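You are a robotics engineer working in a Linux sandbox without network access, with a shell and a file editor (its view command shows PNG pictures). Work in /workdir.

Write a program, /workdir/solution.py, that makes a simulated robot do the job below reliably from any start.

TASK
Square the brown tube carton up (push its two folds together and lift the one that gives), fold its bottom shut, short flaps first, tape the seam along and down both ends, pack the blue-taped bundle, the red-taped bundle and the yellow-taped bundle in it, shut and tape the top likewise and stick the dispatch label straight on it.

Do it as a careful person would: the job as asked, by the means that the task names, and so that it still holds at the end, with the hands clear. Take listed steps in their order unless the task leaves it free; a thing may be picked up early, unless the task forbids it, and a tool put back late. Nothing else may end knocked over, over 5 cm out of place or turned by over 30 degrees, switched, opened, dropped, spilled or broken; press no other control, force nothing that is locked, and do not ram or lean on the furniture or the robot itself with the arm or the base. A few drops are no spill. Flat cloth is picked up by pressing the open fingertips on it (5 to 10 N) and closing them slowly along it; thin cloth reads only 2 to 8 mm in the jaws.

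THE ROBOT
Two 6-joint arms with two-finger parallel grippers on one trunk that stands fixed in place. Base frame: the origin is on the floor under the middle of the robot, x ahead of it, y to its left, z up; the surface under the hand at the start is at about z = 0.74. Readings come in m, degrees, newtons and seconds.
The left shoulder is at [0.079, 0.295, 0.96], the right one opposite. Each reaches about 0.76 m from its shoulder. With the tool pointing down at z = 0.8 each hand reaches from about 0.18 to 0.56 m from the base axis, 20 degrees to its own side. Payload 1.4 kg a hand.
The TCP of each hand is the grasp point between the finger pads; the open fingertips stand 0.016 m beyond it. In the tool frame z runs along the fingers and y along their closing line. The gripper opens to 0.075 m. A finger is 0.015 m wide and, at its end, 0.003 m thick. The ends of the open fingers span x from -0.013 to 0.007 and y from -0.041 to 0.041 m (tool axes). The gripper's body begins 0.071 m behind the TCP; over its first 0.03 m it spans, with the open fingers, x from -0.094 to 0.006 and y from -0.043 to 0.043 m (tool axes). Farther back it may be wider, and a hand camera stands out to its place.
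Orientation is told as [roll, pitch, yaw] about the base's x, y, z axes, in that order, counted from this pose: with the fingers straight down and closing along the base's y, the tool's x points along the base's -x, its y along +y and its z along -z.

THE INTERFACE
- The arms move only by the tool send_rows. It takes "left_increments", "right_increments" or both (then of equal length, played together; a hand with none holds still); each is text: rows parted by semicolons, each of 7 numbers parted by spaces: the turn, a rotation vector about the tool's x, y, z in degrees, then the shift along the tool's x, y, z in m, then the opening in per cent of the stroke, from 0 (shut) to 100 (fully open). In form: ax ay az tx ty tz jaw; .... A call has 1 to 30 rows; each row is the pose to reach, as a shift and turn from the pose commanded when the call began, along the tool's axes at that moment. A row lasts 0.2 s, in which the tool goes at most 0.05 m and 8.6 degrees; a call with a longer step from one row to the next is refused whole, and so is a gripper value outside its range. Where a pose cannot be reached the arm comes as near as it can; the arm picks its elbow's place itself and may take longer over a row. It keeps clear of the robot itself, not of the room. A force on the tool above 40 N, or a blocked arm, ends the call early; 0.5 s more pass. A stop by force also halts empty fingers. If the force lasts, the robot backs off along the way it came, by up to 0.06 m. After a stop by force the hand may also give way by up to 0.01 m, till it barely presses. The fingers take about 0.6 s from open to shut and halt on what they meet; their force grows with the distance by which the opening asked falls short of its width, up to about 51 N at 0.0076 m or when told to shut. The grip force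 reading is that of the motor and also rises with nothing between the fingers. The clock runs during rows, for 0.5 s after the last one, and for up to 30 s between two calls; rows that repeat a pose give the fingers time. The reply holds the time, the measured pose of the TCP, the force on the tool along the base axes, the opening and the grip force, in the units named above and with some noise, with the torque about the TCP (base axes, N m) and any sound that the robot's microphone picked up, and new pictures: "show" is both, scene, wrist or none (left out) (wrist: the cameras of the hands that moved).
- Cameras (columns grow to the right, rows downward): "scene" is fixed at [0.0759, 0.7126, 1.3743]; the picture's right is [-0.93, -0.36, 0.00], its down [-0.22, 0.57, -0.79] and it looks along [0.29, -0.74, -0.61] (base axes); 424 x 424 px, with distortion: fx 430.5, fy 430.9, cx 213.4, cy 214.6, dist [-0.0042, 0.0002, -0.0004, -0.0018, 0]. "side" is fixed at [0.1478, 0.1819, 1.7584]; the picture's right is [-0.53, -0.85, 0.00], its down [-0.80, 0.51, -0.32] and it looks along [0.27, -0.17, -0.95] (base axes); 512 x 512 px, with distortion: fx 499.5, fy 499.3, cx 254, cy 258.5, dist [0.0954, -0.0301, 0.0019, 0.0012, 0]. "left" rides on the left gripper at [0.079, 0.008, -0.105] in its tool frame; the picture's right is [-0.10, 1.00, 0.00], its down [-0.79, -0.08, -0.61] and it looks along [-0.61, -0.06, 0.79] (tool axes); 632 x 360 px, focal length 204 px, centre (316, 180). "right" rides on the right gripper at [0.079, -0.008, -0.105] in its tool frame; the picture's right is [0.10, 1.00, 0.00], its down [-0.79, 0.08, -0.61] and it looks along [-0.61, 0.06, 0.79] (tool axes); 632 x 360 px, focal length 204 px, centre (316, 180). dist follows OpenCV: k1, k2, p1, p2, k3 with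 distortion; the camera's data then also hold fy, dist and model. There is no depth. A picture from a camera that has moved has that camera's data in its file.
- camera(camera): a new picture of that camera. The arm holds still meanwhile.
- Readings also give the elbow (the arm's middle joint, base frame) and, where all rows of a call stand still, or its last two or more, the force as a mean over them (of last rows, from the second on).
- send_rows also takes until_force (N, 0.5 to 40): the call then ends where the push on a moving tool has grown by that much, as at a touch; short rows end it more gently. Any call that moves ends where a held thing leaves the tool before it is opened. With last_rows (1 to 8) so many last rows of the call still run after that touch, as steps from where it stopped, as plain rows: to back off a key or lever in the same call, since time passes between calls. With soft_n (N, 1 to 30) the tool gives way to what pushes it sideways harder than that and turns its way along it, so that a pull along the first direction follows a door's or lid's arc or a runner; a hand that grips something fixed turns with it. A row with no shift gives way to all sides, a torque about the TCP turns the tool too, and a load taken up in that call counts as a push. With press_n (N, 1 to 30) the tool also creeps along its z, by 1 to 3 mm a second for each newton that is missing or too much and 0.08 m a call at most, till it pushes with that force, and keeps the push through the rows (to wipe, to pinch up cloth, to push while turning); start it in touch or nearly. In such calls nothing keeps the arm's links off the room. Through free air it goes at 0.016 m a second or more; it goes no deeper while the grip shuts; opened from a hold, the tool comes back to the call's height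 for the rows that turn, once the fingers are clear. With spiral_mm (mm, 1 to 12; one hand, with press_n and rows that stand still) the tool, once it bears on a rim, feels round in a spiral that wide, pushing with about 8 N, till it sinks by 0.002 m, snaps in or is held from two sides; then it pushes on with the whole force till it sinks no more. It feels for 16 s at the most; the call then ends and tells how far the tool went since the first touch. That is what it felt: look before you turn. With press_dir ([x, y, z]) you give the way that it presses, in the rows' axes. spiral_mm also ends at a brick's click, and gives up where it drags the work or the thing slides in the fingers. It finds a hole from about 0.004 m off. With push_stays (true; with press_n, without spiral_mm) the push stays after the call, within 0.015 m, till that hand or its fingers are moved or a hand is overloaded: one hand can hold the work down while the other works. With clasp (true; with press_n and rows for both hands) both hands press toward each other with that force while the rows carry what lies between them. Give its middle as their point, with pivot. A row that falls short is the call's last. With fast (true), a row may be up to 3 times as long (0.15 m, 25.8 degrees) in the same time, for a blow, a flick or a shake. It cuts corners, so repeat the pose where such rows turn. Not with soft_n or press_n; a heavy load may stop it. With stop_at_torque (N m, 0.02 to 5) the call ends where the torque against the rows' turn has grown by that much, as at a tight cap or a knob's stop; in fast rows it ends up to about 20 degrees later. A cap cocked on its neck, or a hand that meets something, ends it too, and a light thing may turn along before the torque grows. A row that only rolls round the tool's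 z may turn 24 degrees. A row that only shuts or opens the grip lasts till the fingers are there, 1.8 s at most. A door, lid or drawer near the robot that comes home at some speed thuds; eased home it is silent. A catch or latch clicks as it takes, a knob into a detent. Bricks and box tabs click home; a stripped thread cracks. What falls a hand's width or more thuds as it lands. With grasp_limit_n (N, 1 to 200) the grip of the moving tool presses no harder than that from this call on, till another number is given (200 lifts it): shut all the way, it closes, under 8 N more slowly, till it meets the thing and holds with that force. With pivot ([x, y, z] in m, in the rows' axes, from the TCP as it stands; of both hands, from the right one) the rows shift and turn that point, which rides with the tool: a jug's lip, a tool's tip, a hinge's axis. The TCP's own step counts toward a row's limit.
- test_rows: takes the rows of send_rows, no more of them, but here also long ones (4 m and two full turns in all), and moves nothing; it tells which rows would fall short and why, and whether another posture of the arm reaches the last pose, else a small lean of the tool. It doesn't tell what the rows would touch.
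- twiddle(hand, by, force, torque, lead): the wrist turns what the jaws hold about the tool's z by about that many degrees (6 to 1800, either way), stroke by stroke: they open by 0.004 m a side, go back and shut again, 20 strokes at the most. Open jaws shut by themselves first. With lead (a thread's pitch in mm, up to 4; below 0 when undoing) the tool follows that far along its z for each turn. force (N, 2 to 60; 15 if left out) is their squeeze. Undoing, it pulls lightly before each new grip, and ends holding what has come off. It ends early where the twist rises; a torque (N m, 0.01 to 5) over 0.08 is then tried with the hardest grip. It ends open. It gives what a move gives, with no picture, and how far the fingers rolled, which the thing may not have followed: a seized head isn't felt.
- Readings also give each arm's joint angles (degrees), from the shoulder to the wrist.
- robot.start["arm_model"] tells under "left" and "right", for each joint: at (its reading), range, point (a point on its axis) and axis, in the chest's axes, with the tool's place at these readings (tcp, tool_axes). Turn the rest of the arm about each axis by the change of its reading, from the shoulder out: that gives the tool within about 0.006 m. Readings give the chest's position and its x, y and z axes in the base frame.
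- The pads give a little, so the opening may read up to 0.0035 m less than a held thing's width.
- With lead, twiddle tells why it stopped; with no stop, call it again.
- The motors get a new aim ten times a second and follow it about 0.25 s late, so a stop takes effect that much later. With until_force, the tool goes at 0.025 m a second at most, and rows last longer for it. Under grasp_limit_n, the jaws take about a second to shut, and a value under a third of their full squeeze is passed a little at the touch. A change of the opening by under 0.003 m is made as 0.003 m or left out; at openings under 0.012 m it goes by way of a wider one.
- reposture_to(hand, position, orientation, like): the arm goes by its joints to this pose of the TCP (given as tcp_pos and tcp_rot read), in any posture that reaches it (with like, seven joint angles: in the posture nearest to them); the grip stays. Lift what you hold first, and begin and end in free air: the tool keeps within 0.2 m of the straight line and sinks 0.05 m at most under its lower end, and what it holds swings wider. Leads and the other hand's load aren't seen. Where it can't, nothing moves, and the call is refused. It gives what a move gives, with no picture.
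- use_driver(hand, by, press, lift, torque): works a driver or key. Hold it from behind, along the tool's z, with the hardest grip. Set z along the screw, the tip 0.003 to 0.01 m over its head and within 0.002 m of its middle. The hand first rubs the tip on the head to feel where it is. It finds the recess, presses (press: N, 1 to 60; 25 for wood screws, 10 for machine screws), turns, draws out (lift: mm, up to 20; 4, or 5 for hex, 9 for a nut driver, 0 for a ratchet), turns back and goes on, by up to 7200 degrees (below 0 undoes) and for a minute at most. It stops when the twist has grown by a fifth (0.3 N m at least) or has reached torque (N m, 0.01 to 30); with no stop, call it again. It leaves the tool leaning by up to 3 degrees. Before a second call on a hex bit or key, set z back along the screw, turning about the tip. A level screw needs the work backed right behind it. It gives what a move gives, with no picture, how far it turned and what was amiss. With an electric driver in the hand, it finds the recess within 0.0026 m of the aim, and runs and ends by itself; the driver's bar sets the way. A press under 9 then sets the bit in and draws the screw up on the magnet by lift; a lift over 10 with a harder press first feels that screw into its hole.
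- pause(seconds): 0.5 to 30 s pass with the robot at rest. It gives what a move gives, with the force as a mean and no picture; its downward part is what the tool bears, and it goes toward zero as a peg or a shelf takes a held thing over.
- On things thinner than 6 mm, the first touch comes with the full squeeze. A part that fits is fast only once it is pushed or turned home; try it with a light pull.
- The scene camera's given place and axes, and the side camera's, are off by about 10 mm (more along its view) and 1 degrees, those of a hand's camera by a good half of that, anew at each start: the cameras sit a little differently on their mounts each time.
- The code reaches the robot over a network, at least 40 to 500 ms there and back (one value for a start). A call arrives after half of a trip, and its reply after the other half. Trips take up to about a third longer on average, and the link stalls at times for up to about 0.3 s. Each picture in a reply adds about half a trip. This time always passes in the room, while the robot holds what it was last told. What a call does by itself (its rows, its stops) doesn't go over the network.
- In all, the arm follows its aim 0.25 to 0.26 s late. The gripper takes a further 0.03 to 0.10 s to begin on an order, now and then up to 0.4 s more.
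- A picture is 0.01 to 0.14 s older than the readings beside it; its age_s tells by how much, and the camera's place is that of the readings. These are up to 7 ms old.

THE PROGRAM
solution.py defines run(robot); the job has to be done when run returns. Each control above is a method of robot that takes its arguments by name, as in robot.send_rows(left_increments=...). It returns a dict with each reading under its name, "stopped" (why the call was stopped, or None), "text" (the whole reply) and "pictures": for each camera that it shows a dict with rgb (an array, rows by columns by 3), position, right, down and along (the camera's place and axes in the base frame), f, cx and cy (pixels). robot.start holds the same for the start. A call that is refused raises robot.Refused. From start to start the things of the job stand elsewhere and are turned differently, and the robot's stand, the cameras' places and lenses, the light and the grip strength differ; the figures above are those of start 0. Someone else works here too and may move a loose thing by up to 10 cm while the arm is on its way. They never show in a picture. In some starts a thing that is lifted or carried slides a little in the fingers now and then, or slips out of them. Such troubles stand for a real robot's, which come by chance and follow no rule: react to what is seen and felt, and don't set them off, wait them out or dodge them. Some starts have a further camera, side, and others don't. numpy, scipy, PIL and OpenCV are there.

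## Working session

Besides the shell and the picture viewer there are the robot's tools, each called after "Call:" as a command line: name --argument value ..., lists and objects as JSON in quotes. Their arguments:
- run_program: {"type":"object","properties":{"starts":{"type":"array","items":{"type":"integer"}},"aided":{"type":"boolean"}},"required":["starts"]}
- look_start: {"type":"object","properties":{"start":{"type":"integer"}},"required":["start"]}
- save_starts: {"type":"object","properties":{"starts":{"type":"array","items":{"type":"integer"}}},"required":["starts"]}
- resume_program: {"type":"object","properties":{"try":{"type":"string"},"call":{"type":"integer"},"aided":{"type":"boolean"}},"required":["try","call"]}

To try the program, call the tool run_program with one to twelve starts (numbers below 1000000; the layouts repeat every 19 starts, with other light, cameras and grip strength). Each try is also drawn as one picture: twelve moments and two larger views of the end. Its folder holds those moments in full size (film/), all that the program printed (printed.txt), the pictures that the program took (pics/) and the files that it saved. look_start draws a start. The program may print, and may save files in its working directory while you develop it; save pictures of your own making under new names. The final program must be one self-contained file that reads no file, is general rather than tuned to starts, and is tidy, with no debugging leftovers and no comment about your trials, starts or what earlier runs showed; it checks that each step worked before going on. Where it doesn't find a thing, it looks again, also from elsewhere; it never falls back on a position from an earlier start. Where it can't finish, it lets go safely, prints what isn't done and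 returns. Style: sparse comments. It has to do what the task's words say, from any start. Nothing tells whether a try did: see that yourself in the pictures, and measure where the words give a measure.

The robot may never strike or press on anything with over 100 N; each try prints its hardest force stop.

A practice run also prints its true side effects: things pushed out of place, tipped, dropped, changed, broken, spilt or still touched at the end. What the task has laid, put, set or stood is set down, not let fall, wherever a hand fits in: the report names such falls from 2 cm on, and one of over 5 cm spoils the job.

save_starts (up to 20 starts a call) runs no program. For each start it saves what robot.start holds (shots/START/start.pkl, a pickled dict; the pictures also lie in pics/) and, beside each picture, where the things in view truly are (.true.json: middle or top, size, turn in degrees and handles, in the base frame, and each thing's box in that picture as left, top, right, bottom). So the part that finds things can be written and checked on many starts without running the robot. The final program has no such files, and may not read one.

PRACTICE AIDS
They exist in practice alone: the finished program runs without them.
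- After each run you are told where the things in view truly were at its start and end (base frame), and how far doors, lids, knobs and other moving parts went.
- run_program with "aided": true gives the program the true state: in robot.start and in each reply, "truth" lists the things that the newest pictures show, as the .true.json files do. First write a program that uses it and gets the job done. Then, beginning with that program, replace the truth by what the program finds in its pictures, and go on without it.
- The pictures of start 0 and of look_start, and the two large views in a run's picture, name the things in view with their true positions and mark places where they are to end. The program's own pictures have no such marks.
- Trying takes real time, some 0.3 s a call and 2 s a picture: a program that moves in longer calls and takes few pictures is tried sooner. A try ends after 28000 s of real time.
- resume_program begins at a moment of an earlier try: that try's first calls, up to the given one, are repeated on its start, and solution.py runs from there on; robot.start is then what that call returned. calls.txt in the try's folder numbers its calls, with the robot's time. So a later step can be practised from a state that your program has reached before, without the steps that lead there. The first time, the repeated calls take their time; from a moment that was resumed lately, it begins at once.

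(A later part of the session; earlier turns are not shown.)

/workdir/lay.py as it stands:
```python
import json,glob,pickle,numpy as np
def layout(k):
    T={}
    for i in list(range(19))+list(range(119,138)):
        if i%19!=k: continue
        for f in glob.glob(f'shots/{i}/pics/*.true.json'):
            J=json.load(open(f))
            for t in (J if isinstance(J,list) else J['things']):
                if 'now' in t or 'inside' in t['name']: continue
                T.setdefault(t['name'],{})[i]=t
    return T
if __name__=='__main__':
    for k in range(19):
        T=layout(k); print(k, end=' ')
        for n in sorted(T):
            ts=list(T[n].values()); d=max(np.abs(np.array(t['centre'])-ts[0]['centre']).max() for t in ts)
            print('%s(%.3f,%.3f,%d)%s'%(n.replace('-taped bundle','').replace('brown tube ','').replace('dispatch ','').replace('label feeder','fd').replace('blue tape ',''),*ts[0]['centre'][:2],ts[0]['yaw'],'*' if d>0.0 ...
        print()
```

```bash
cd /workdir && cat src/70_opening.py | sed -n 1,110p; cat src/50_things.py | sed -n 60,149p
```

```text
# ---------------------------------------------------------------- clearing the table

WORK_PLACE = vec(0.38, -0.08, TABLE)


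class Clearing(Planner):
    @plan(facing=EITHER, lean=(-10, 0, 55, 12))
    def taking(self, at, bundle, carton, c):
        grip = with_point(TIP, vec(0, 0, 0.011), aim(90 * (1 - sign(c.facing)), c.lean))
        path = (at @ grip).moved(z=column(0.07, 0))
        ease = self.ease(self.stance("left", path, bundle.jaw), without=[bundle.name], avoid=carton.boxes())
        return SimpleNamespace(ease=ease + 6, grip=grip, ready={"left": (path.listed()[0], bundle.jaw)})

    def parking(self, at, bundle, grip):
        """How well a place suits a bundle: for the hand, among the other things, and for being away from the work."""
        box, upright = bundle.boxes(at)[0], with_point(TIP, vec(0, 0, 0.011), aim(90 * (1 - sign(grip.R[1, 1]))))
        hands = [self.ease(self.stance("left", (at @ g).moved(z=column(0.07, 0)), bundle.jaw), without=[bundle.name]) for g in (grip, upright)]
        points = box.points((7, 2, 1))
        remote = np.minimum(norm(points - WORK_PLACE) - 0.53, FLAT.boxes(self.carton.at)[0].distance(points) - 0.16).min(-1)
        return 2 * least(*hands), 2 * least(self.room(box, [bundle.name]) - 30, self.support(box) - 15), 400 * np.minimum(remote, 0)

    def parking_place(self, bundle, grip):
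        """A better place for a bundle, or None."""
        c = search(lambda c: self.parking(spot(c.x, c.y, c.yaw), bundle, grip), 12, 2,
                   x=(0.2, 0.42, 0.6, 2), y=(0.1, 0.7, 0.75, 2), yaw=(-180, 0, 180, 0))
        goal = spot(c.x, c.y, c.yaw)
        (hand, _, remote), (*fits, better) = self.parking(self.at[bundle.name], bundle, grip), self.parking(goal, bundle, grip)
        return goal if min(fits) > 0 and (better > remote + 10 or hand < 20) else None

    def park(self, bundle):
        motion = self.best(self.taking, self.at[bundle.name], bundle, self.carton)
        goal = self.parking_place(bundle, motion.grip)
        if goal:
            self.lift(bundle, self.taking, bundle, self.carton, facing=motion.c.facing)
            self.lay(bundle, goal)

    def clear_table(self):
        self.place(Lying(self.at["carton"], 2))
        waiting = sorted(BUNDLES, key=lambda bundle: norm(self.at[bundle.name].p - self.carton.at.p))

        def park_next():
            self.park(waiting[-1])
            waiting.pop()

        self.persist(lambda: not waiting, park_next, 8)


# ---------------------------------------------------------------- squaring the carton up

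FOLD, HINGE, FLAP_EDGE, FORK = vec(-0.123, 0, 0.002), vec(0.12, 0, 0.003), 0.1305, 60


def toward(at, x=0.0, y=0.0, z=0.0):
    return act(at.R, vec(x, y, z))


def on_wall(at, angle, radius, out=0.0, along=0.0):
    """A place on the rising wall of the lying carton."""
    return at @ (HINGE + vec(radius * cos(angle) + out * sin(angle), along, radius * sin(angle) - out * cos(angle)))


def pinch(flap, along, radius, facing, lean):
    return with_point(TIP, flap @ vec(0, along, radius), flap.R @ aim(90 * facing, lean))


class Opening(Clearing):
    cracked, pin_height, right_error, packed = False, 0.0055, 0.0, ()

    @plan(left_along=(-0.04, 0, 0.04, 1), left_yaw=(-150, -45, 60, 1), left_lean=(0, 15, 45),
          right_along=(-0.04, 0, 0.04, 1), right_yaw=(-60, 45, 150, 1), right_lean=(0, 15, 45))
    def sliding(self, carton, goal, c):
        lying = isinstance(carton, Lying)
        places = ((-0.085, 0.008), (0.105, 0.011)) if lying else ((0.09, carton.height + 0.002), (-0.09, carton.height + 0.002))
        turns = aim(c.left_yaw - carton.at.yaw, c.left_lean), aim(c.right_yaw - carton.at.yaw, c.right_lean)
        # A carton that stands on its open flaps tips easily, unless it is pressed behind its middle.
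        behind = np.clip((carton.at.inv() @ goal.p)[..., 1] / -0.04, -1, 1) * (not lying and not carton.sealed)
        alongs = [0.04 * behind + along * (1 - 0.75 * np.abs(behind)) for along in (c.left_along, c.right_along)]
        tips = {hand: carton.at.blend(goal, column(0, 0.25, 0.5, 0.75, 1, 1)) @ with_point(TIP, vec(x, along, z), R)
                for hand, (x, z), along, R in zip(HANDS, places, alongs, turns)}
        on_way, clear = carton.at.blend(goal, column(0.25, 0.5, 0.75, 1)), 0.04 + lying * WIDTH * sin(carton.corner)
        ease = least(self.ease(*[self.stance(hand, tips[hand].moved(z=column(clear, 0, 0, 0, 0, clear + 0.01))) for hand in HANDS]),
                     15 * lying + self.room(FLAT.boxes(on_way)[0] if lying else carton.but(at=on_way).bulk()),
                     15 + self.support(Box(goal, (-0.12, -0.07, 0), (0.12, 0.07, 0))))
        return SimpleNamespace(ease=ease, tips=tips, clear=clear, ready={hand: (tips[hand].listed()[0].moved(z=clear), 0) for hand in HANDS})

    def slide(self, goal):
        """Both hands press on the flat or shut carton and draw it along."""
        m, before = self.prepare(self.sliding, goal), self.carton
        down, pull = (9.0, 4.0) if self.packed else (4.0, 2.2 if isinstance(before, Lying) else 1.4)
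        ends = {hand: m.tips[hand].listed() for hand in HANDS}
        self.move(0.05, **{hand: [ends[hand][0].moved(z=0.005), pushing(hand, ends[hand][0], -down * UP)] for hand in HANDS})
        self.move(0.05, 15, **{hand: pushing(hand, m.tips[hand], pull * unit(ends[hand][-1].p - ends[hand][0].p) - down * UP) for hand in HANDS})
        self.place(before.but(at=goal))
        self.move(0.06, **{hand: [ends[hand][-1], ends[hand][-1].moved(z=m.clear + 0.01)] for hand in HANDS})
        self.review(HANDS, *self.guesses(), *self.guesses(before))
        self.cracked &= self.carton.corner > 6

    @plan(end=EITHER, pin_at=(-0.07, 0.005, 0.01), pin_turn=(-36, 0, 36, 3), pin_tilt=(7, 9, 10), camera=EITHER, swing=(-42, 0, 42, 7), lean=(36, 44, 54))
    def cracking(self, carton, c):
        at, end, camera = carton.at, sign(c.end), sign(c.camera)
        R = at.R @ rx(-end * c.pin_tilt) @ aim(90 * end + c.pin_turn)
        pin = with_point(vec(0.007, 0, 0.016), at @ vec(c.pin_at, end * FLAP_EDGE, 0), R)
        out = toward(at, y=end)
        finger = TIP - vec(0, camera * 0.2 * STROKE, 0)
        R = at.R @ aim(180 + c.swing, c.lean, 90 * camera)
        angles = column(1, 3, 6, 10, 15, 20, 25, 30)
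        lift = with_point(finger, on_wall(at, angles, 0.148, along=end * 0.103) - 0.002 * UP, R)
        inward = np.minimum(angles, 4)
        return Box(flap, (-CARD / 2, SLOT - SPAN[k], 0), (CARD / 2, SPAN[k] - SLOT, FLAP))

    def boxes(self):
        return self.walls() + [self.leaf(k) for k in range(4)]

    def bulk(self, above=0.0):
        return Box(self.frame, (-HALF[0] - CARD / 2, -HALF[1] - CARD / 2, -self.height), (HALF[0] + CARD / 2, HALF[1] + CARD / 2, above))


class Lying(Carton):
    """On a long wall, with the spot under the middle of it: x toward the fold that rises, y away from the mouth."""

    def mouth(self):
        return self.at @ Pose(vec(WIDTH / 2 * cos(self.corner), -DEPTH / 2, CARD + WIDTH / 2 * sin(self.corner)), rx(90))

    def upended(self):
        """Standing with its taped end up."""
        return Carton(self.at.turned(rz(180.0 * (abs(wrap(self.at.yaw - 135)) > 90))), 90, SHUT)


def row(colour, z, xs, ys, weight=1.0):
    return [(colour, x, y, z, weight) for x in np.atleast_1d(xs) for y in np.atleast_1d(ys)]


def ring(colour, z, x, y, radius, count):
    return [(colour, x + radius * cos(a), y + radius * sin(a), z, 1.0) for a in np.arange(count) * 360 / count]


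FLAT = SimpleNamespace(
    name="carton", yaws=np.arange(-165, -14, 3), least=0.45,
    probes=row("card", 0.008, np.linspace(-0.105, 0.265, 7), (-0.112, 0, 0.112)) + row("card", 0.008, (-0.105, 0.265), (-0.055, 0.055))
    + row("card", 0.008, np.linspace(-0.1, 0.26, 6), (-0.15, 0.15), -1) + row("card", 0.008, (-0.14, 0.3), (-0.1, -0.03, 0.03, 0.1), -1),
    shapes=lambda at: Lying(at, 2).shapes(),
    boxes=lambda at: [Box(at, (-0.124, -0.131, 0), (0.284, 0.131, 0.013))])

BAND, BUNDLE_HALF = 0.062, vec(0.11, 0.019, 0.0175)


def bundle(colour):
    return SimpleNamespace(
        name=colour + " bundle", colour=colour, in_shade="navy" if colour == "blue" else colour, yaws=np.arange(-90, 90, 5), least=0.45, share=0.25,
        hand="left", jaw=80, squeeze=40, leeway=0.006, widths=(0.029, 0.047), weight=4.0,
        balls=np.array([(x, 0, BUNDLE_HALF[2], 0.02) for x in np.linspace(-0.095, 0.095, 7)]),
        probes=row(colour, 0.025, (-BAND - 0.005, -BAND + 0.005, BAND - 0.005, BAND + 0.005), (-0.006, 0.006))
        + row(colour, 0.025, (-0.1, -0.02, 0.02, 0.1), 0, -1),
        shapes=lambda at: [(colour, [drum(at @ Pose((x, 0, 0.017), ry(90)), 0.019, -0.012, 0.012, 12) for x in (-BAND, BAND)])],
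        boxes=lambda at: [Box(at.along(z=BUNDLE_HALF[2]), -BUNDLE_HALF, BUNDLE_HALF)])


BUNDLES = [bundle(colour) for colour in ("blue", "red", "yellow")]

# The tape gun lies on its side, its nose toward +x.
ROLL, ROLLER, GUN_MIDDLE = vec(0.034, 0.01, 0), vec(0.142, -0.05, 0), 0.029
GUN = SimpleNamespace(
    name="tape gun", yaws=np.arange(-180, 180, 5), least=0.34, share=0.42,
    hand="right", jaw=70, squeeze=200, leeway=0.009, widths=(0.017, 0.026), weight=4.9,
    balls=np.array([(x, -0.017, GUN_MIDDLE, 0.02) for x in (-0.138, -0.105)] + [(0.1, -0.025, GUN_MIDDLE, 0.031), (0.14, -0.043, GUN_MIDDLE, 0.028)]
                   + [(0.028 + 0.03 * cos(a), 0.007 + 0.03 * sin(a), GUN_MIDDLE, 0.03) for a in range(0, 360, 72)]),
    probes=ring("orange", 0.053, *ROLL[:2], 0.045, 8) + ring("navy", 0.053, *ROLL[:2], 0.024, 4)
    + row("navy", 0.035, np.linspace(-0.14, -0.05, 6), -0.017) + row("navy", 0.035, (-0.12, -0.07), (-0.055, 0.02), -1),
    shapes=lambda at: [("orange", [drum(at.along(*ROLL), 0.053, 0.004, 0.052)]),
                       ("navy", [drum(at.along(*ROLL), 0.036, 0.051, 0.052)]),
                       ("navy", [slab(at, (-0.1535, -0.027, 0.014), (-0.028, -0.007, 0.044))])],
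    boxes=lambda at: [Box(at, (-0.155, -0.03, 0), (-0.03, -0.004, 0.048)), Box(at, (-0.035, -0.055, 0), (0.09, 0.064, 0.058)),
                      Box(at, (0.09, -0.063, 0), (0.157, -0.01, 0.056))])

# The label lies on its feeder and overhangs it toward -x.
LABEL_HALF, LABEL_HEIGHT = (0.057, 0.038), 0.0752
LABEL = SimpleNamespace(
    name="label", yaws=np.arange(-60, 91, 5), least=0.35, share=0.55,
    probes=row("white", LABEL_HEIGHT, (-0.048, -0.015, 0.015, 0.048), (-0.03, 0.03))
    + row("white", LABEL_HEIGHT, (-0.04, 0, 0.04), (-0.05, 0.05), -1) + row("white", LABEL_HEIGHT, (-0.07, 0.07), (-0.02, 0.02), -1),
    shapes=lambda at: [("white", [slab(at, (-LABEL_HALF[0], -LABEL_HALF[1], LABEL_HEIGHT), (*LABEL_HALF, LABEL_HEIGHT + 0.0001))])],
    boxes=lambda at: [Box(at, (-0.036, -0.06, 0), (0.086, 0.06, 0.076)), Box(at, (-0.066, -0.046, 0.066), (0, 0.046, 0.083))])

# The leaflet leans back toward +x from the middle of its foot.
LEANING = 27.0


def leaflet(colour):
    return SimpleNamespace(
        name="leaflet", yaws=np.arange(-30, 76, 3), least=0.3,
        probes=[probe for z in (0.02, 0.12, 0.24) for x in [z * sin(LEANING) / cos(LEANING)] for probe in
                row(colour, z, x, np.linspace(-0.195, 0.195, 7)) + row(colour, z, x, (-0.235, 0.235), -1)]
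        + row(colour, 0.02, -0.035, np.linspace(-0.195, 0.195, 7), -1),
        shapes=lambda at: [(colour, [slab(at.turned(ry(LEANING)), (0, -0.21, 0), (0.0001, 0.21, 0.297))])],
        boxes=lambda at: [Box(at.turned(ry(LEANING)), (0, -0.21, -0.05), (0.25, 0.21, 0.297))])


LEAFLET, SHADED_LEAFLET = leaflet("white"), leaflet("dull white")
```

```bash
cd /workdir && cat src/60_looking.py
```

```text
# ---------------------------------------------------------------- looking

REST = {"left": Pose((0.27, 0.4, 1.0), aim(15, 10)), "right": Pose((0.27, -0.4, 1.0), aim(-15, 10))}
LOW_DOWN = Box(Pose(), (-1, -1, 0), (2, 1, 0.86))
NEAR_ZONE = [LOW_DOWN, Box(Pose(), (0.49, -1, 0), (2, 1, 2)), Box(Pose(), (-1, 0.5, 0), (2, 1, 2)), Box(Pose(), (-1, -1, 0), (2, -0.56, 2))]
OFFSET_SPREAD = vec(1, 1, 1, 3, 3, 3)
MOUNT_SPREAD, STAND_SPREAD = vec(0.004, 0.004, 0.004, 0.6, 0.6, 0.6), vec(0.008, 0.008, 0.015, 1, 1, 1)


class Eyes(Arms):
    def __init__(self, robot):
        super().__init__(robot)
        self.cameras = list(robot.start["pictures"])
        self.fixed = [camera for camera in self.cameras if camera not in HANDS]
        self.fix = {camera: np.zeros(6) for camera in self.cameras}
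        self.gain = {camera: np.ones(3) for camera in self.cameras}
        self.first_views = [self.view(camera, picture) for camera, picture in robot.start["pictures"].items()]
        self.mount = {view.camera: view.mount for view in self.first_views}
        self.at = {}

    def view(self, camera, picture, screens=()):
        view = View(camera, picture, {hand: self.reading(hand) for hand in HANDS}, {hand: self.width(hand) for hand in HANDS})
        return self.develop(view, screens)

    def develop(self, view, screens=()):
        balls, solids = [], []
        view.pose = view.given @ nudge(self.fix[view.camera])
        for hand in HANDS:
            q = self.true_joints(hand, view.readings[hand])
            arm = Stance(hand, q, 100 * view.widths[hand] / STROKE, self.held[hand])
            balls.append(np.column_stack([arm.centres, arm.radii])[GRIPPER if hand == view.camera else 0:])
            if hand == view.camera:
                view.pose = tool_at(hand, q) @ view.mount @ nudge(self.fix[hand])
                solids = [view.pose @ (view.mount.inv() @ solid) for solid in gripper_solids(view.widths[hand])]
        view.develop(self.gain[view.camera], np.vstack(balls), [*TRUNK, *screens], solids)
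        return view

    def shoot(self, *cameras, screens=()):
        views = []
        for camera in cameras:
            reply = self.robot.camera(camera=camera)
            self.reply = {**self.reply, **reply}
            views.append(self.view(camera, reply["pictures"][camera], screens))
        return views

    def eye_pose(self, hand, target, bearing, slope, distance, roll, above=17.0):
        """The tool's pose from which its camera sees the target clear of the fingers."""
        R = aim(bearing, 90 - slope, roll + 90) @ rx(-above)
        return Pose(target, R).along(0, distance * sin(above), -distance * cos(above)) @ self.mount[hand].inv()

    def reach(self, hand, pose):
        try:
            self.go(hand, pose)
        except Trouble:
            return False
        return True

    def peer(self, hand, target, bearing=None, slope=(35, 60, 89), distance=(0.2, 0.27, 0.5), avoid=()):
        """Takes the hand where its camera sees the target well."""
        here, other = self.aimed_joints(hand), self.stance(OTHER[hand])
        ahead = heading(target - ROOT[hand])

        def score(c):
            arm = self.stance(hand, self.eye_pose(hand, target, c.bearing, c.slope, c.distance, c.roll), self.jaw[hand], self.held[hand])
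            room = np.minimum(self.ease(arm, beside=other, avoid=[TABLE_TOP, *self.boxes.get("carton", ()), *avoid]), 45)
            return [room - 0.004 * norm((arm.q - here) * SWEEP)]

        c = search(score, 35, bearing=bearing or (ahead - 120, ahead, ahead + 120, 1), slope=slope, distance=distance, roll=(-180, 0, 180, 0))
        return c.ease > 6 and self.reach(hand, self.eye_pose(hand, target, c.bearing, c.slope, c.distance, c.roll))

    def note(self, thing, values):
        self.at[thing.name] = spot(*values[:3])
        self.boxes[thing.name] = thing.boxes(self.at[thing.name])

    def spy(self, thing, views, near=None):
        """The thing's place on the table as these views show it, or None."""
        allowed = self.footing > -0.03 if near is None else norm((PLAN - near)[..., :2]) < 0.16
        for box in self.boxes.get(GUN.name, ()) if thing is not GUN else ():
            allowed = allowed & (box.distance(PLAN + UP * (TABLE + 0.02)) > 0.09)
        values, score = find(views, thing.probes, thing.yaws, allowed)
        fit = adjust(lambda v: thing.shapes(spot(*v)), values, (0.02, 0.02, 6), views, (8, 4, 3))
        if thing.name == LEAFLET.name and fit.share < 0.38:
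            return None
        if score > thing.least * (0.6 if fit.share > 0.65 and fit.matched > 60 else 1):
            return fit.values if fit.matched > 12 else values
        return None

    def sweep(self, screens=()):
        """Views of the table all round, from close to the robot."""
        for bearing in (0, 40, -40):
            for hand in HANDS:
                target = ROOT[hand] * vec(1, 0.7, 0) + vec(0.45 * cos(bearing), 0.45 * sin(bearing), TABLE)
                if self.peer(hand, target, slope=(35, 50, 80), distance=(0.3, 0.45, 0.6), avoid=NEAR_ZONE):
                    yield self.shoot(hand, *self.fixed, screens=screens)

    # ------------------------------------------------------------ calibration

    def telling_poses(self, hand, target, count):
        """Postures that look at the target and differ enough to tell each joint's offset from the camera's own."""
        rng = np.random.default_rng(2)
        draws = rng.uniform((-180, 40, 0.22, -180), (180, 88, 0.5, 180), (12000, 4))
        arm = self.stance(hand, self.eye_pose(hand, target, *draws.T), self.jaw[hand])
        q = arm.q[self.ease(arm, beside=self.stance(OTHER[hand]), avoid=NEAR_ZONE) > 15]
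        tool, points, axes = forward(hand, q)
        eye = tool @ self.mount[hand]
        shifts = np.radians(np.cross(axes, eye.p[:, None] - points)) @ eye.R / 0.002
        effects = np.concatenate([shifts, axes @ eye.R / 0.4], -1) * OFFSET_SPREAD[:, None]
        effects = np.concatenate([effects, np.tile(np.diag(MOUNT_SPREAD / vec(*[0.002] * 3, *[0.4] * 3)), (len(q), 1, 1))], 1)
        known, chosen = np.eye(12), []
        for _ in range(min(count, len(q))):
            best = np.linalg.slogdet(known + effects @ flip(effects))[1].argmax()
            known = known + effects[best] @ effects[best].T
            chosen.append(q[best])
        here = self.aimed_joints(hand)
        while chosen:
            here = chosen.pop(np.argmin([norm((q - here) * SWEEP) for q in chosen]))
            yield tool_at(hand, here)

    def tune(self, views, things, reaches):
        """Fits the joints' offsets, the cameras' places and the things' places to the views, all at once."""
        places = np.ravel([(*self.at[thing.name].p[:2], self.at[thing.name].yaw) for thing in things])
        begun = np.concatenate([*self.offset.values(), *self.fix.values(), places])
        spread = np.concatenate([OFFSET_SPREAD] * 2 + [MOUNT_SPREAD if camera in HANDS else STAND_SPREAD for camera in self.cameras]
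                                + [(0.03, 0.03, 6)] * len(things))
        count = 12 + 6 * len(self.cameras)
        joints = [self.true_joints(v.camera, v.readings[v.camera]) - self.offset[v.camera] if v.mount else None for v in views]

        def cameras(values):
            parts = values[:count].reshape(-1, 6)
            offset, fix = dict(zip(HANDS, parts)), {camera: nudge(part) for camera, part in zip(self.cameras, parts[2:])}
            return [(tool_at(v.camera, q + offset[v.camera]) @ v.mount if v.mount else v.given) @ fix[v.camera] for v, q in zip(views, joints)]

        def model(values):
            return [shape for thing, place in zip(things, values[count:].reshape(-1, 3)) for shape in thing.shapes(spot(*place))]

        fit = adjust(model, begun, spread, views, reaches, cameras, usual=np.append(np.zeros(count), places))
        parts = fit.values[:count].reshape(-1, 6)
        self.offset, self.fix = dict(zip(HANDS, parts)), dict(zip(self.cameras, parts[2:]))
        for thing, place in zip(things, fit.values[count:].reshape(-1, 3)):
            self.note(thing, place)
        for view in views:
            self.develop(view)
        return fit

    def balance(self, views):
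        """Scales each camera's colours so that the carton has its usual colour."""
        points = self.at["carton"] @ vec(*np.meshgrid(np.linspace(-0.08, 0.24, 9), np.linspace(-0.09, 0.09, 6)), 0.009)
        for camera in self.cameras:
            colours = np.vstack([np.zeros((0, 3))] + [pick(v.raw, v.project(points))[v.sees(points)] for v in views if v.camera == camera])
            if len(colours) > 15:
                self.gain[camera] = CARD_COLOUR / np.median(colours, 0)
        for view in views:
            self.develop(view)

    def calibrate(self):
        """The flat carton serves as the target: its outline from many postures tells where the hands truly are."""
        views, sweep = self.first_views, self.sweep()
        for _ in range(4):
            place, score = find(views, FLAT.probes, FLAT.yaws)
            while score < 0.3:
                views = next(sweep, None)
                if views is None:
                    raise Trouble("the carton is nowhere to be seen")
                place, score = find(views, FLAT.probes, FLAT.yaws)
            self.note(FLAT, place)
            views = []
            for hand in HANDS:
                self.go(OTHER[hand], REST[OTHER[hand]])
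                views += self.shoot(*self.fixed)
                for pose in self.telling_poses(hand, self.at["carton"] @ vec(0.08, 0, 0), 9):
                    if self.reach(hand, pose):
                        views += self.shoot(hand)
            views += self.shoot(*self.fixed)
            self.note(FLAT, find(views, FLAT.probes, FLAT.yaws)[0])
            self.tune(views, [FLAT], (32, 20, 10))
            self.balance(views)
            fit = self.tune(views, [FLAT], (10, 5, 3))
            if (fit.shares > 0.5).mean() > 0.85:
                return views
            views = views[-6:]
        raise Trouble("the cameras' pictures of the carton do not agree")

    def map_table(self, views):
        """The table reaches as far as the colour round the carton does, up to the green bench that may go on from it."""
        hue = lambda r, g, b, s: vec(r - b, 2 * g - r - b) / s[..., None]
        cells = PLAN + UP * TABLE
        away, *others = [box.distance(cells.reshape(-1, 3)).reshape(PLAN.shape[:2]) for box in self.boxes["carton"] + self.boxes.get(GUN.name, [])]
        near = cells[(away > 0.015) & (away < 0.05)][None]
        colours = np.vstack([pick(v.raw, v.project(near))[v.sees(near)] * v.gain for v in views])
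        usual = np.median(hue(*colours.T, colours.sum(1) + 30), 0)
        alike = evidence(views, lambda *rgbs: (0.045 - norm(hue(*rgbs) - usual)) / 0.015, cells) > 0.3
        bench, covered = evidence(views, "green", cells) > 0.3, np.min([away + 0.03, *others], 0) < 0.05
        parts = cv2.connectedComponents(cv2.morphologyEx(np.uint8(alike & ~bench | covered), cv2.MORPH_OPEN, np.ones((4, 4))))[1]
        top = parts == parts.flat[away.argmin()]
        top, rim = cells[top], cells[top & (cv2.dilate(np.uint8(bench), np.ones((7, 7))) > 0)]
        yaws, bins = np.arange(-45, 45, 0.5) + wrap(self.at["carton"].yaw + 90), np.arange(-1, 1.2, 0.005)
        counts = cv2.blur(np.float32([np.histogram(rim @ rz(yaw)[:, 1], bins)[0] for yaw in yaws]), (3, 3))
        if counts.max() > 20:
            k, n = np.unravel_index(counts.argmax(), counts.shape)
            across, yaws = rz(yaws[k])[:, 1], yaws[k] + np.arange(-2.5, 2.6, 0.5)
            top = top[(top @ across - bins[n]) * np.sign(self.at["carton"].p @ across - bins[n]) > -0.04]
        bounds = np.array([np.percentile(top @ rz(yaw), (0.1, 99.9), axis=0) for yaw in yaws])
        best = np.prod(np.diff(bounds, axis=1)[:, 0, :2], 1).argmin()
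        self.table = Box(Pose(R=rz(yaws[best])), bounds[best, 0] - UP, bounds[best, 1] + UP)
        surface = (self.table.distance(cells) < 0.01) | bench
        surface = cv2.morphologyEx(np.uint8(surface), cv2.MORPH_CLOSE, np.ones((4, 4)))
        self.footing = CELL * (cv2.distanceTransform(surface, cv2.DIST_L2, 3) - cv2.distanceTransform(1 - surface, cv2.DIST_L2, 3))

    def map_walls(self):
        """Walls may stand along the table's remote sides, and may look much like it: no more room is counted on than the things need."""
        self.boxes["walls"] = []
        for k in range(4):
            side = self.table.pose.turned(rz(90 * k)).along(self.table.half[k % 2])
            if max((side.inv() @ root)[0] for root in ROOT.values()) < -0.25:
                outermost = max((side.inv() @ at.p)[0] for at in self.at.values())
                self.boxes["walls"].append(Box(side, (np.clip(-0.02, outermost + 0.16, outermost + 0.21), -2, -1), (1, 2, 1)))

    def survey(self):
        self.boxes["near zone"] = NEAR_ZONE
        views, sweep = self.calibrate(), self.sweep()
        things = [GUN, *BUNDLES, LABEL, LEAFLET, SHADED_LEAFLET]
        while True:
            self.map_table(views)
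            for thing in things:
                place = None if thing.name in self.at else self.spy(thing, views)
                if place is not None:
                    self.note(thing, place)
            missing = [thing.name for thing in things if thing.name not in self.at]
            more = next(sweep, None) if missing else None
            if more is None:
                break
            views += more
        if set(missing) - {"leaflet"}:
            raise Trouble("not found: " + ", ".join(missing))
        self.tune(views, [FLAT, GUN, LABEL], (5, 3))
        self.go("left", REST["left"])
        self.map_table(views + self.shoot("left"))
        self.map_walls()
        del self.boxes["near zone"]
```

```bash
cd /workdir && for p in "146_start97 639" "146_start97 701" "146_start97 748" "155_start141 82" "155_start141 535" "146_start93 662" "146_start100 385"; do set -- $p; echo "=== $p"; grep -B3 -A7 "^ *$2   SLID" runs/$1/log.txt | grep -v ' plan ' | cut -c1-170; done; cat runs/146_start97/printed.txt runs/155_start141/printed.txt runs/146_start93/printed.txt runs/146_start100/printed.txt | head
```

```text
=== 146_start97 639
 638   grip blue bundle [-0.9 -0.3  0.4  0.  -2.7 -0.1] share 0.62 n 54 est [0.485 0.198 0.784] true(0.483 0.186 0.786 75.0) tilt 1
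   <639 send_rows> stopped in row 6 (left hand): the held thing left the tool; the commanded pose is now the measured one
 639   SLID blue bundle [ -6. -12.   8.] w38.2 -> [ 59. -37. 150.] w1.6
 639  TROUBLE in move: a move was cut short (stopped in row 6 (left hand): the held
 639 FREE_HANDS   t=1062
 652   locate None C(0.359 -0.026 80.5) c90 f[1 1 4 6] share [0.96, 0.96, 0.9, 0.84, 0.66, 0.59, 0.57] n 362 true(0.271 -0.018 0.792 80.0)
=== 146_start97 701
 699   inspect True C(0.362 -0.024 80.4) c90 f[0 2 3 5] share [1.0] n 333 true(0.271 -0.018 0.792 80.0)
 700   grip blue bundle [ 1.4 -0.9 -0.9  0.1 -0.3 -0.4] share 0.80 n 71 est [ 0.353 -0.048  1.   ] true(0.344 -0.052 0.998 140.0) tilt 118
   <701 send_rows> heard: thud | stopped in row 12 (left hand): the held thing left the tool; the commanded pose is now the measured one
 701   SLID blue bundle [ -7. -13.   7.] w38.2 -> [-12.   1. 154.] w0.0
 701     L[364 -23 903.5] f[ 0.  0. -4.] r10 w0.0 b(365 -32 765 174)
 701  TROUBLE in move: a move was cut short (stopped in row 12 (left hand): the hel
 701 FREE_HANDS   t=1136
 714   locate None C(0.358 -0.027 80.5) c90 f[1 3 4 4] share [0.96, 0.96, 0.83, 0.77, 0.7, 0.59, 0.59] n 365 true(0.271 -0.018 0.792 80.0)
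 715   shows_inside True 
=== 146_start97 748
 747   grip yellow bundle [-2.  -1.1 -1.   0.  -3.1 -0.2] share 0.82 n 71 est [0.533 0.301 0.785] true(0.535 0.286 0.787 -103.0) tilt 1
   <748 send_rows> stopped in row 8 (left hand): the held thing left the tool; the commanded pose is now the measured one
 748   SLID yellow bundle [-10. -14.   7.] w38.2 -> [ 29.   2. 153.] w0.0
 748  TROUBLE in move: a move was cut short (stopped in row 8 (left hand): the held
 748 FREE_HANDS   t=1200
 761   locate None C(0.362 -0.027 80.7) c90 f[2 2 4 5] share [0.97, 0.97, 0.91, 0.84, 0.68, 0.58, 0.57] n 366 true(0.274 -0.019 0.792 80.0)
=== 155_start141 82
  80     L[300 246 777.6] f[0.1 0.2 0.9] r7 w38.3 r(318 241 784 -58)
  81   grip red bundle [-1.2 -0.1  1.2  0.  -0.3  0.1] share 0.73 n 68 est [0.301 0.247 0.783] true(0.318 0.241 0.784 -58.0) tilt 0
   <82 send_rows> stopped in row 12 (left hand): the held thing left the tool; the commanded pose is now the measured one
  82   SLID red bundle [-15. -14.  10.] w38.3 -> [-35. -56.  51.] w0.0
  82  TROUBLE in move: a move was cut short (stopped in row 12 (left hand): the hel
  82 FREE_HANDS   t=140
  84     L[410 508 861.6] f[0.1 0.  0.6] r1 w0.0 r(431 450 758 -94)
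  96   locate None L(0.293 0.022 -67.3) c2 f[ 2 -1 -1  3] share [0.99, 0.19, 0.39, 0.99, 0.99] n 774 true(0.302 0.017 0.742 -69.0)
  96 PARK red bundle  t=151
  96 PARK blue bundle  t=151
=== 155_start141 535
 534   grip blue bundle [-2.7 -0.3 -0.5  0.1 -0.9 -0.1] share 0.58 n 51 est [0.401 0.583 0.784] true(0.430 0.573 0.782 -112.0) tilt 0
   <535 send_rows> stopped in row 14 (left hand): the held thing left the tool; the commanded pose is now the measured one
 535   SLID blue bundle [-35.   1.  11.] w38.1 -> [ 27. -22. 168.] w0.0
 535  TROUBLE in move: a move was cut short (stopped in row 14 (left hand): the hel
 535 FREE_HANDS   t=921
 548   locate None C(0.392 0.011 85.0) c91 f[7 3 1 3] share [0.89, 0.88, 0.82, 0.72, 0.67, 0.57, 0.57] n 422 true(0.318 0.011 0.792 84.0)
=== 146_start93 662
 661 LAY_TAPE   t=1238
   <662 send_rows> stopped in row 5 (right hand): the held thing left the tool; the commanded pose is now the measured one
 662   SLID tape gun [ 59. -18.   4.] w22.0 -> [  0. -27.  79.] w0.0
 662  TROUBLE in move: a move was cut short (stopped in row 5 (right hand): the hel
 662 FREE_HANDS   t=1241
 675   locate None C(0.452 -0.062 146.7) c90 f[88 47 87 48] share [0.63, 0.66, 0.66, 0.66, 0.68, 0.67, 0.67, 0.66] n 454 true(0.406 -0.130 0.792 147.0)
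 675   taped False 
=== 146_start100 385
 384 LAY_TAPE   t=686
   <385 send_rows> stopped in row 9 (right hand): the held thing left the tool; the commanded pose is now the measured one
 385   SLID tape gun [ 64. -20.  -6.] w21.8 -> [-39. -55. 130.] w0.0
 385  TROUBLE in move: a move was cut short (stopped in row 9 (right hand): the hel
 385 FREE_HANDS   t=691
 398   locate None C(0.461 -0.051 154.4) c91 f[89 87 91 85] share [0.91, 0.58, 0.64, 0.66, 0.72, 0.79, 0.91] n 744 true(0.424 -0.123 0.871 -25.0)
 398   taped False 
```

```bash
cd /workdir && cat src/30_motion.py | sed -n 1,194p
```

```text
# ---------------------------------------------------------------- motion

class Arms:
    """Moves the arms in true coordinates: the joints' offsets are taken off orders and put on readings."""

    def __init__(self, robot):
        self.robot, self.reply = robot, robot.start
        self.offset = {hand: np.zeros(6) for hand in HANDS}
        self.told = {hand: self.reading(hand) for hand in HANDS}
        self.jaw = {hand: min(100.0, 100 * self.width(hand) / STROKE) for hand in HANDS}
        self.held = {hand: NOTHING for hand in HANDS}
        self.load = {hand: (0.0, TIP) for hand in HANDS}
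        self.adrift, self.sounds, self.beyond = set(HANDS), [], MOST_BEYOND
        self.boxes = {"trunk": GUARDED}

    def reading(self, hand):
        R = Rotation.from_euler("xyz", self.reply[hand + "_tcp_rot"], degrees=True).as_matrix()
        return Pose(self.reply[hand + "_tcp_pos"], R @ DOWN)

    def width(self, hand):
        return self.reply[hand + "_width"]

    def true_joints(self, hand, pose):
        q = solve(hand, pose)[0] + self.offset[hand]
        return q + sag(hand, q)

    def hold(self, hand, grip=Pose(), balls=NOTHING, weight=0.0):
        """Notes what the hand carries: the tool's pose and some balls, both in the thing's axes."""
        self.held[hand] = np.column_stack([grip.inv() @ balls[:, :3], balls[:, 3]])
        self.load[hand] = (weight, grip.inv() @ vec(0, 0, 0.025))

    def give(self, hand, q):
        weight, middle = self.load[hand]
        return act(levers(hand, q, middle), weight * UP) / STIFFNESS

    def orders(self, hand, path):
        """What to command for a path; each joint is aimed a little beyond its goal, to make up for its friction."""
        before, lag = self.true_joints(hand, self.reading(hand)), 0.0
        for q in [solve(hand, pose)[0] for part in path for pose in part.listed()]:
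            before, lag = q, np.clip(lag + 6 * (q - before), -1, 1)
            yield tool_at(hand, np.clip(q + lag * FRICTION_LAG + self.give(hand, q) - sag(hand, q) - self.offset[hand], LOW + 0.5, HIGH - 0.5))

    def tool(self, hand):
        return tool_at(hand, self.true_joints(hand, self.reading(hand)))

    def aimed_joints(self, hand):
        q = self.true_joints(hand, self.told[hand])
        return q - self.give(hand, q)

    def aimed(self, hand):
        return tool_at(hand, self.aimed_joints(hand))

    def felt(self, hand, point=TIP):
        """The force with which that point of the tool pushes, from how far the joints give."""
        q = self.true_joints(hand, self.reading(hand))
        give = (self.aimed_joints(hand) - q) / LAG_SPREAD
        return np.linalg.lstsq(levers(hand, q, point) / (STIFFNESS * LAG_SPREAD)[:, None], give, rcond=None)[0]

    def stance(self, hand, pose=None, jaw=0.0, held=NOTHING):
        if pose is None:
            return Stance(hand, self.true_joints(hand, self.reading(hand)), self.jaw[hand], self.held[hand])
        q, reach = solve(hand, pose)
        return Stance(hand, q, jaw, held, reach)

    def obstacles(self, *without):
        return [box for name, group in self.boxes.items() if name not in without for box in group]

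    def ease(self, *stances, beside=None, touch=(), avoid=(), without=()):
        """The least gap in mm, where a degree to a joint's limit counts as three; the fingers may touch some boxes."""
        boxes = self.obstacles("carton", *without)
        scores = [stances[0].apart(other) for other in (*stances[1:], beside) if other]
        for s in stances:
            q = s.q - self.offset[s.hand]
            scores += [5 + 3 * np.minimum(q - LOW, HIGH - q).min(-1), 4 + 1500 * s.reach]
            scores += [s.gap(box) for box in (*boxes, *avoid)] + [s.gap(box, FINGERS) for box in (TABLE_TOP, *touch)]
        return least(*scores)

    def send(self, rows, again=2, **options):
        count = len(next(iter(rows.values())))
        for first in range(0, count, 30):
            parts, texts = {hand: todo[first:first + 30] for hand, todo in rows.items()}, {}
            for hand, part in parts.items():
                steps = self.told[hand].inv() @ stacked([pose for pose, _ in part])
                texts[hand + "_increments"] = ";".join("%.3f %.3f %.3f %.5f %.5f %.5f %.1f" % (*turn, *shift, jaw)
                                                       for turn, shift, (_, jaw) in zip(rotvec(steps.R), steps.p, part))
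            self.reply = self.robot.send_rows(**texts, **options)
            self.sounds += re.findall(r"\w+", "".join(re.findall("heard:(.*)", self.reply["text"])))
            for hand, part in parts.items():
                self.told[hand], self.jaw[hand] = part[-1]
            if self.reply["stopped"] or "out of reach" in self.reply["text"]:
                self.told.update({hand: self.reading(hand) for hand in rows})
                self.adrift.update(HANDS)
                if "robot's body" in self.reply["text"] and self.boxes["trunk"][0].half[0] < GUARDED[0].half[0] + 0.01:
                    self.boxes["trunk"] = [Box(box.pose, -box.half - 0.004, box.half + 0.004) for box in self.boxes["trunk"]]
                stop = re.search(r"row (\d+) \((\w+) hand\): the (force|held thing)", self.reply["stopped"] or "")
                if again and stop and (stop[2] not in rows if stop[3] == "force" else self.jaw[stop[2]] > 20):
                    return self.carry_on({hand: todo[first + int(stop[1]) - 1:] for hand, todo in rows.items()}, again - 1, **options)
                raise Trouble("a move was cut short (%s)" % (self.reply["stopped"] or "out of reach"))

    def carry_on(self, rows, again, **options):
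        """A jolt on a hand that holds something down, or card that slips from open fingers, relaxes both arms; they take their orders up again."""
        orders = {hand: [rows[hand][0][0] if hand in rows else self.told[hand]] for hand in HANDS}
        self.told = {hand: self.reading(hand) for hand in HANDS}
        self.send(self.rows(orders, 0.06, 20), again)
        self.send(rows, again, **options)

    def rows(self, orders, speed, turn, jaw=None):
        paths, rows = {hand: [self.told[hand], *path] for hand, path in orders.items()}, {hand: [] for hand in orders}
        for k in range(1, max(map(len, paths.values()))):
            legs = {hand: (path[min(k, len(path)) - 1], path[min(k, len(path) - 1)]) for hand, path in paths.items()}
            far, turned = np.max([a.gap(b) for a, b in legs.values()], 0)
            count = max(1, math.ceil(5 * max(far / speed, turned / turn)))
            for hand, (a, b) in legs.items():
                opening = (jaw or {}).get(hand, self.jaw[hand])
                rows[hand] += [(pose, opening) for pose in a.blend(b, np.arange(1, count + 1) / count).listed()]
        return rows

    def move(self, speed=0.1, turn=30.0, jaw=None, **paths):
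        """The hands pass their poses in step."""
        self.send(self.rows({hand: self.orders(hand, path if isinstance(path, list) else [path]) for hand, path in paths.items()}, speed, turn, jaw))

    def grip(self, hand, jaw, force=200):
        if jaw != self.jaw[hand]:
            self.send({hand: [(self.told[hand], jaw)]}, grasp_limit_n=force)

    def exact(self, tolerance=0.0012, speed=0.05, **poses):
        """Brings the tools closely to their poses in free air."""
        for _ in range(3):
            if poses:
                self.move(speed, **poses)
            poses = {hand: pose for hand, pose in poses.items() if (np.abs(self.tool(hand).p - pose.p) > tolerance).any()}

    def feel_table(self, **poses):
        """Presses fingertips lightly on the table. Gives for each hand how much higher than reckoned it meets it."""
        self.move(0.05, **{hand: [pose.moved(z=0.008), pushing(hand, pose, -3 * UP)] for hand, pose in poses.items()})
        errors = {hand: (self.tool(hand) @ TIP - pose @ TIP)[2] for hand, pose in poses.items()}
        return {hand: error if -0.007 < error < 0.014 else 0.0 for hand, error in errors.items()}

    def bear_down(self, hand, most, beside=None, slant=0.0):
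        """Presses where the fingers stand, as hard as the soft arm can without counting as blocked or as about to meet the robot.

        The robot judges both by the commanded poses; beside is the other hand's path meanwhile."""
        def commanded(hand, path):
            return stacked(list(self.orders(hand, [path])))

        pushes = pushing(hand, self.tool(hand), np.arange(3, most + 0.1, 0.5)[:, None] * (slant - UP))
        orders = commanded(hand, pushes)
        arm = self.stance(hand, Pose(orders.p[:, None], orders.R[:, None]), self.jaw[hand])
        gaps = [arm.gap(box) for box in self.boxes["trunk"]] + ([arm.apart(self.stance(OTHER[hand], commanded(OTHER[hand], beside), 30))] if beside else [])
        allowed = (np.transpose(self.reading(hand).gap(orders)) < self.beyond).all(1) & (np.hstack(gaps).min(1) > 2)
        try:
            self.move(0.08, **{hand: pushes.listed()[max(0, np.cumprod(allowed).sum() - 1)]})
        except Trouble:
            self.beyond = 0.92 * self.beyond
            raise

    def settle(self, *hands):
        """After a stop the commanded pose is known only roughly; an absolute order settles it."""
        for hand in hands:
            self.told[hand] = self.reading(hand)
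            try:
                self.reply = self.robot.reposture_to(hand=hand, position=list(self.reply[hand + "_tcp_pos"]),
                                                     orientation=list(self.reply[hand + "_tcp_rot"]),
                                                     like=list(self.reply[hand + "_joint angles"]))
                self.adrift.discard(hand)
            except self.robot.Refused:
                pass

    def go(self, hand, goal, speed=0.24, without=()):
        """Travels to a pose round whatever is in the way."""
        if hand in self.adrift:
            self.settle(hand)
        other = self.stance(OTHER[hand])
        boxes = [TABLE_TOP, *self.obstacles(*without)]

        def clearance(q):
            s, read = Stance(hand, q, self.jaw[hand], self.held[hand]), q - self.offset[hand]
            return np.min([6 * np.minimum(read - LOW, HIGH - read).min(-1), s.apart(other)] + [s.gap(box) for box in boxes], 0)

        for gap in (25, 12, 4):
            way = route(clearance, self.stance(hand).q, solve(hand, goal)[0], gap)
            if way:
                break
        else:
            raise Trouble("no way for the %s hand" % hand)
        poses, speed = [], min(speed, 0.15) if self.load[hand][0] else speed
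        for a, b in zip(way, way[1:]):
            fine = np.linspace(a, b, 21)
            far, turned = 20 * np.max(tool_at(hand, fine[:-1]).gap(tool_at(hand, fine[1:])), 1)
            count = max(1, math.ceil(max(far / 0.19, turned / 33) / speed))
            poses += [tool_at(hand, np.linspace(a, b, count + 1)[1:]), tool_at(hand, b)]
        self.move(0.245, 42, **{hand: poses[:-1]})
```

```bash
cd /workdir && cat dry.py | head -70; ls runs/159_start203 | tr '\n' ' ' | cut -c1-900; grep -n 'gun' runs/159_start203/log.txt | cut -c1-170 | head -30
```

```text
"""offline: plans only, truth layouts"""
from lib import *
from lay import layout
GUNS={0:(0.343,-0.448,5),3:(0.772,-0.074,50),10:(0.343,-0.498,5),11:(0.736,-0.109,50),12:(0.343,-0.598,5),14:(0.343,-0.478,5),15:(0.493,-0.498,5),16:(0.493,-0.498,5),17:(0.393,-0.498,5)}
def world(k,cls):
    job=cls(Fake(start_of(k))); T={n:list(v.values())[0] for n,v in layout(k).items()}
    g=T.get('blue tape gun'); g=(*g['centre'][:2],g['yaw']) if g else GUNS[k]; job.note(GUN,g); F=spot(g[0],g[1],g[2]-5)
    for b in BUNDLES: t=T[b.name.replace(' ','-taped ')]; job.note(b,(*t['centre'][:2],t['yaw']+90))
    t=T['dispatch label']; job.note(LABEL,(*t['centre'][:2],t['yaw']+90))
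    t=T.get('leaflet'); L=spot(*t['centre'][:2],t['yaw']+90) if t and t['centre'][0]>0.3 else F.along(0.32,0.5); L=L.along(-0.096); job.note(LEAFLET,(*L.p[:2],L.yaw))
    job.table=Box(F,(-0.21,-0.23,-1),(0.42,0.82,1)); job.boxes['walls']=[Box(F,(0.4,-2,-1),(1,2,1)),Box(F,(-2,-2,-1),(2,-0.21,1))]
    cells=PLAN+UP*TABLE; m=np.uint8((job.table.distance(cells)<0.005)|(Box(F,(-0.6,0.82,-1),(0.42,1.4,1)).distance(cells)<0.005)&(PLAN[...,0]>0.19))
    job.footing=CELL*(cv2.distanceTransform(m,cv2.DIST_L2,3)-cv2.distanceTransform(1-m,cv2.DIST_L2,3))
    t=T['brown tube carton']; job.place(Lying(spot(*t['centre'][:2],t['yaw']),2)); return job
def cs(c): return ' '.join('%s=%.3g'%(k,v) for k,v in vars(c).items() if k!='ease')
def sp(P): return '(%.2f %.2f %.0f)'%(*P.p[:2],P.yaw)
def parked(job,out):
    for b in sorted(BUNDLES,key=lambda b:-norm(job.at[b.name].p-job.carton.at.p)):
        m=job.best(job.taking,job.at[b.name],b,job.carton); goal=job.parking_place(b,m.grip)
        if goal: job.note(b,(*goal.p[:2],goal.yaw)); out.append('%s %.0f l%.0f>%s'%(b.name[0],m.ease,m.c.lean,sp(goal)))
        else: out.append('%s stays %s'%(b.name[0],[int(np.min(x)) for x in job.parking(job.at[b.name],b,m.grip)]))
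PARAMS=0
def why(job,method,*given,c=None,below=15):
    """names the low scores of a plan"""
    c=c or job.best(method,*given).c; found=[]; n=[0]; cls=type(job)
    def add(name,s):
        s=np.ravel(s)
        if s.min()<below: found.append('%d:%s@%d=%.0f'%(n[0],name,s.argmin(),s.min()))
    def ball(s,b,first=0):
        d=b.distance(s.centres[...,first:-3,:])-s.radii[first:-3]; return first+d.reshape(-1,d.shape[-1]).min(0).argmin()
    def ease(*st,beside=None,touch=(),avoid=(),without=()):
        n[0]+=1
        for o in (*st[1:],beside):
            if o: add('apart',st[0].apart(o))
        for s in st:
            h=s.hand[0].upper(); q=s.q-job.offset[s.hand]; lim=np.minimum(q-LOW,HIGH-q)
            add(h+'q%d'%(1+lim.reshape(-1,6).min(0).argmin()),5+3*lim.min(-1)); add(h+'reach',4+1500*s.reach)
            for name,g in job.boxes.items():
                if name not in ('carton',*without):
                    for i,b in enumerate(g): add('%s.%d-%s%d'%(h,ball(s,b),name.split()[0],i),s.gap(b))
            for i,b in enumerate(avoid): add('%s.%d-avoid%d'%(h,ball(s,b),i),s.gap(b))
            for i,b in enumerate((TABLE_TOP,*touch)): add('%s.%d-%s'%(h,ball(s,b,FINGERS),'touch%d'%(i-1) if i else 'table'),s.gap(b,FINGERS))
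        return cls.ease(job,*st,beside=beside,touch=touch,avoid=avoid,without=without)
    def room(box,without=()):
        n[0]+=1; keep=job.boxes
        for name,g in keep.items():
            if name not in ('carton',*without): job.boxes={name:g}; add('room-'+name.split()[0],cls.room(job,box))
        job.boxes=keep; return cls.room(job,box,without)
    def support(box): add('support',15+cls.support(job,box)); return cls.support(job,box)
    job.ease,job.room,job.support=ease,room,support
    try: m=method(*given,c)
    finally: del job.ease,job.room,job.support
    return '%s %.0f %s%s'%(method.__name__,np.min(m.ease),'[%s] '%cs(c) if PARAMS else '',' '.join(sorted(found,key=lambda f:float(f.split('=')[1]))[:4]))
def resumed(run,call,cls=None):
    """the job as it stood at a checkpoint"""
    k=int(run.split('start')[1]); job=(cls or Labelling)(Fake(start_of(k%19))); job.__dict__.update(load('runs/%s/ck_%d.pkl'%(run,call)))
    job.reply=dict(job.reply)
    for h in HANDS: job.reply[h+'_tcp_pos']=job.told[h].p; job.reply[h+'_tcp_rot']=Rotation.from_matrix(job.told[h].R@DOWN.T).as_euler('xyz',degrees=True)
    return job
def views_of(job,path):
    out=[]
    for d in load(path):
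        v=object.__new__(View); v.__dict__.update(d); out.append(job.develop(v))
    return out
calls.txt ck_0.pkl ck_102.pkl ck_118.pkl ck_145.pkl ck_165.pkl ck_178.pkl ck_189.pkl ck_201.pkl ck_221.pkl ck_238.pkl ck_257.pkl ck_270.pkl ck_281.pkl ck_340.pkl ck_353.pkl ck_366.pkl ck_388.pkl ck_403.pkl ck_425.pkl ck_447.pkl ck_470.pkl ck_485.pkl ck_49.pkl ck_500.pkl ck_511.pkl ck_523.pkl ck_543.pkl ck_560.pkl ck_589.pkl ck_602.pkl ck_610.pkl ck_618.pkl ck_626.pkl ck_634.pkl ck_642.pkl ck_650.pkl ck_658.pkl ck_68.pkl ck_85.pkl film film.png log.txt o_0055.jpg o_0060.jpg o_0068.jpg o_0072.jpg o_0077.jpg o_0085.jpg o_0089.jpg o_0094.jpg o_0102.jpg o_0110.jpg o_0118.jpg o_0125.jpg o_0145.jpg o_0152.jpg o_0165.jpg o_0169.jpg o_0178.jpg o_0183.jpg o_0189.jpg o_0195.jpg o_0201.jpg o_0208.jpg o_0221.jpg o_0227.jpg o_0238.jpg o_0243.jpg o_0251.jpg o_0257.jpg o_0264.jpg o_0270.jpg o_0276.jpg o_0281.jpg o_0289.jpg o_0290.jpg o_0316.jpg o_0353.jpg o_0359.jpg o_0366.jpg o_0373.jpg o_0382.jpg o_03
3:carton (0.277 -0.198 -97.4)  tape gun (0.350 -0.597 5.1)  blue bundle (0.350 0.006 -1.9)  red bundle (0.374 0.065 0.6)  yellow bundle (0.426 0.161 14.2)  label (0.521 -
8:  51     L[274 400 983.1] f[ 0.1 -0.2  0.8] r2 w59.8 gun(343 -598 769 5) b(354 5 758 -93) car(278 -198 742 -98) bb0 bt0 fb0 ft0 lb0 lt0 lw2 rt-0 lab(520 -439 815 -74) f
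235: 276   check tape gun True (0.352 -0.598 5.3) true(0.343 -0.598 0.769 5.0)
239: 280     R[292 -621 773.5] f[-0.8  0.2  0.8] r5 w21.8 gun(344 -598 796 4)
240: 281   grip tape gun [ 3.2 -0.4 -5.5 -0.2  1.1  0.1] share 0.46 n 107 est [ 0.356 -0.598  0.802] true(0.344 -0.598 0.796 4.0) tilt 0
243: 284     L[274 401 985.8] f[ 0.   0.  -0.7] r1 w74.5 gun(516 -309 1078 -31)
245: 290   grip tape gun [ 0.6  0.3  0.8  1.1 -0.9  0.3] share 0.74 n 170 est [ 0.519 -0.302  1.075] true(0.515 -0.309 1.078 -31.0) tilt 93
305: 340   SLID tape gun [ 52. -18.  -5.] w21.8 -> [ 43.  37. 120.] w0.0
317: 360     L[287 -147 925.7] f[ 0.1 -1.  -5.8] r7 w0.0 R[417 -273 926.4] f[ 1.5  0.3 -7.4] r6 w0.0 gun(432 -730 769 19)
```

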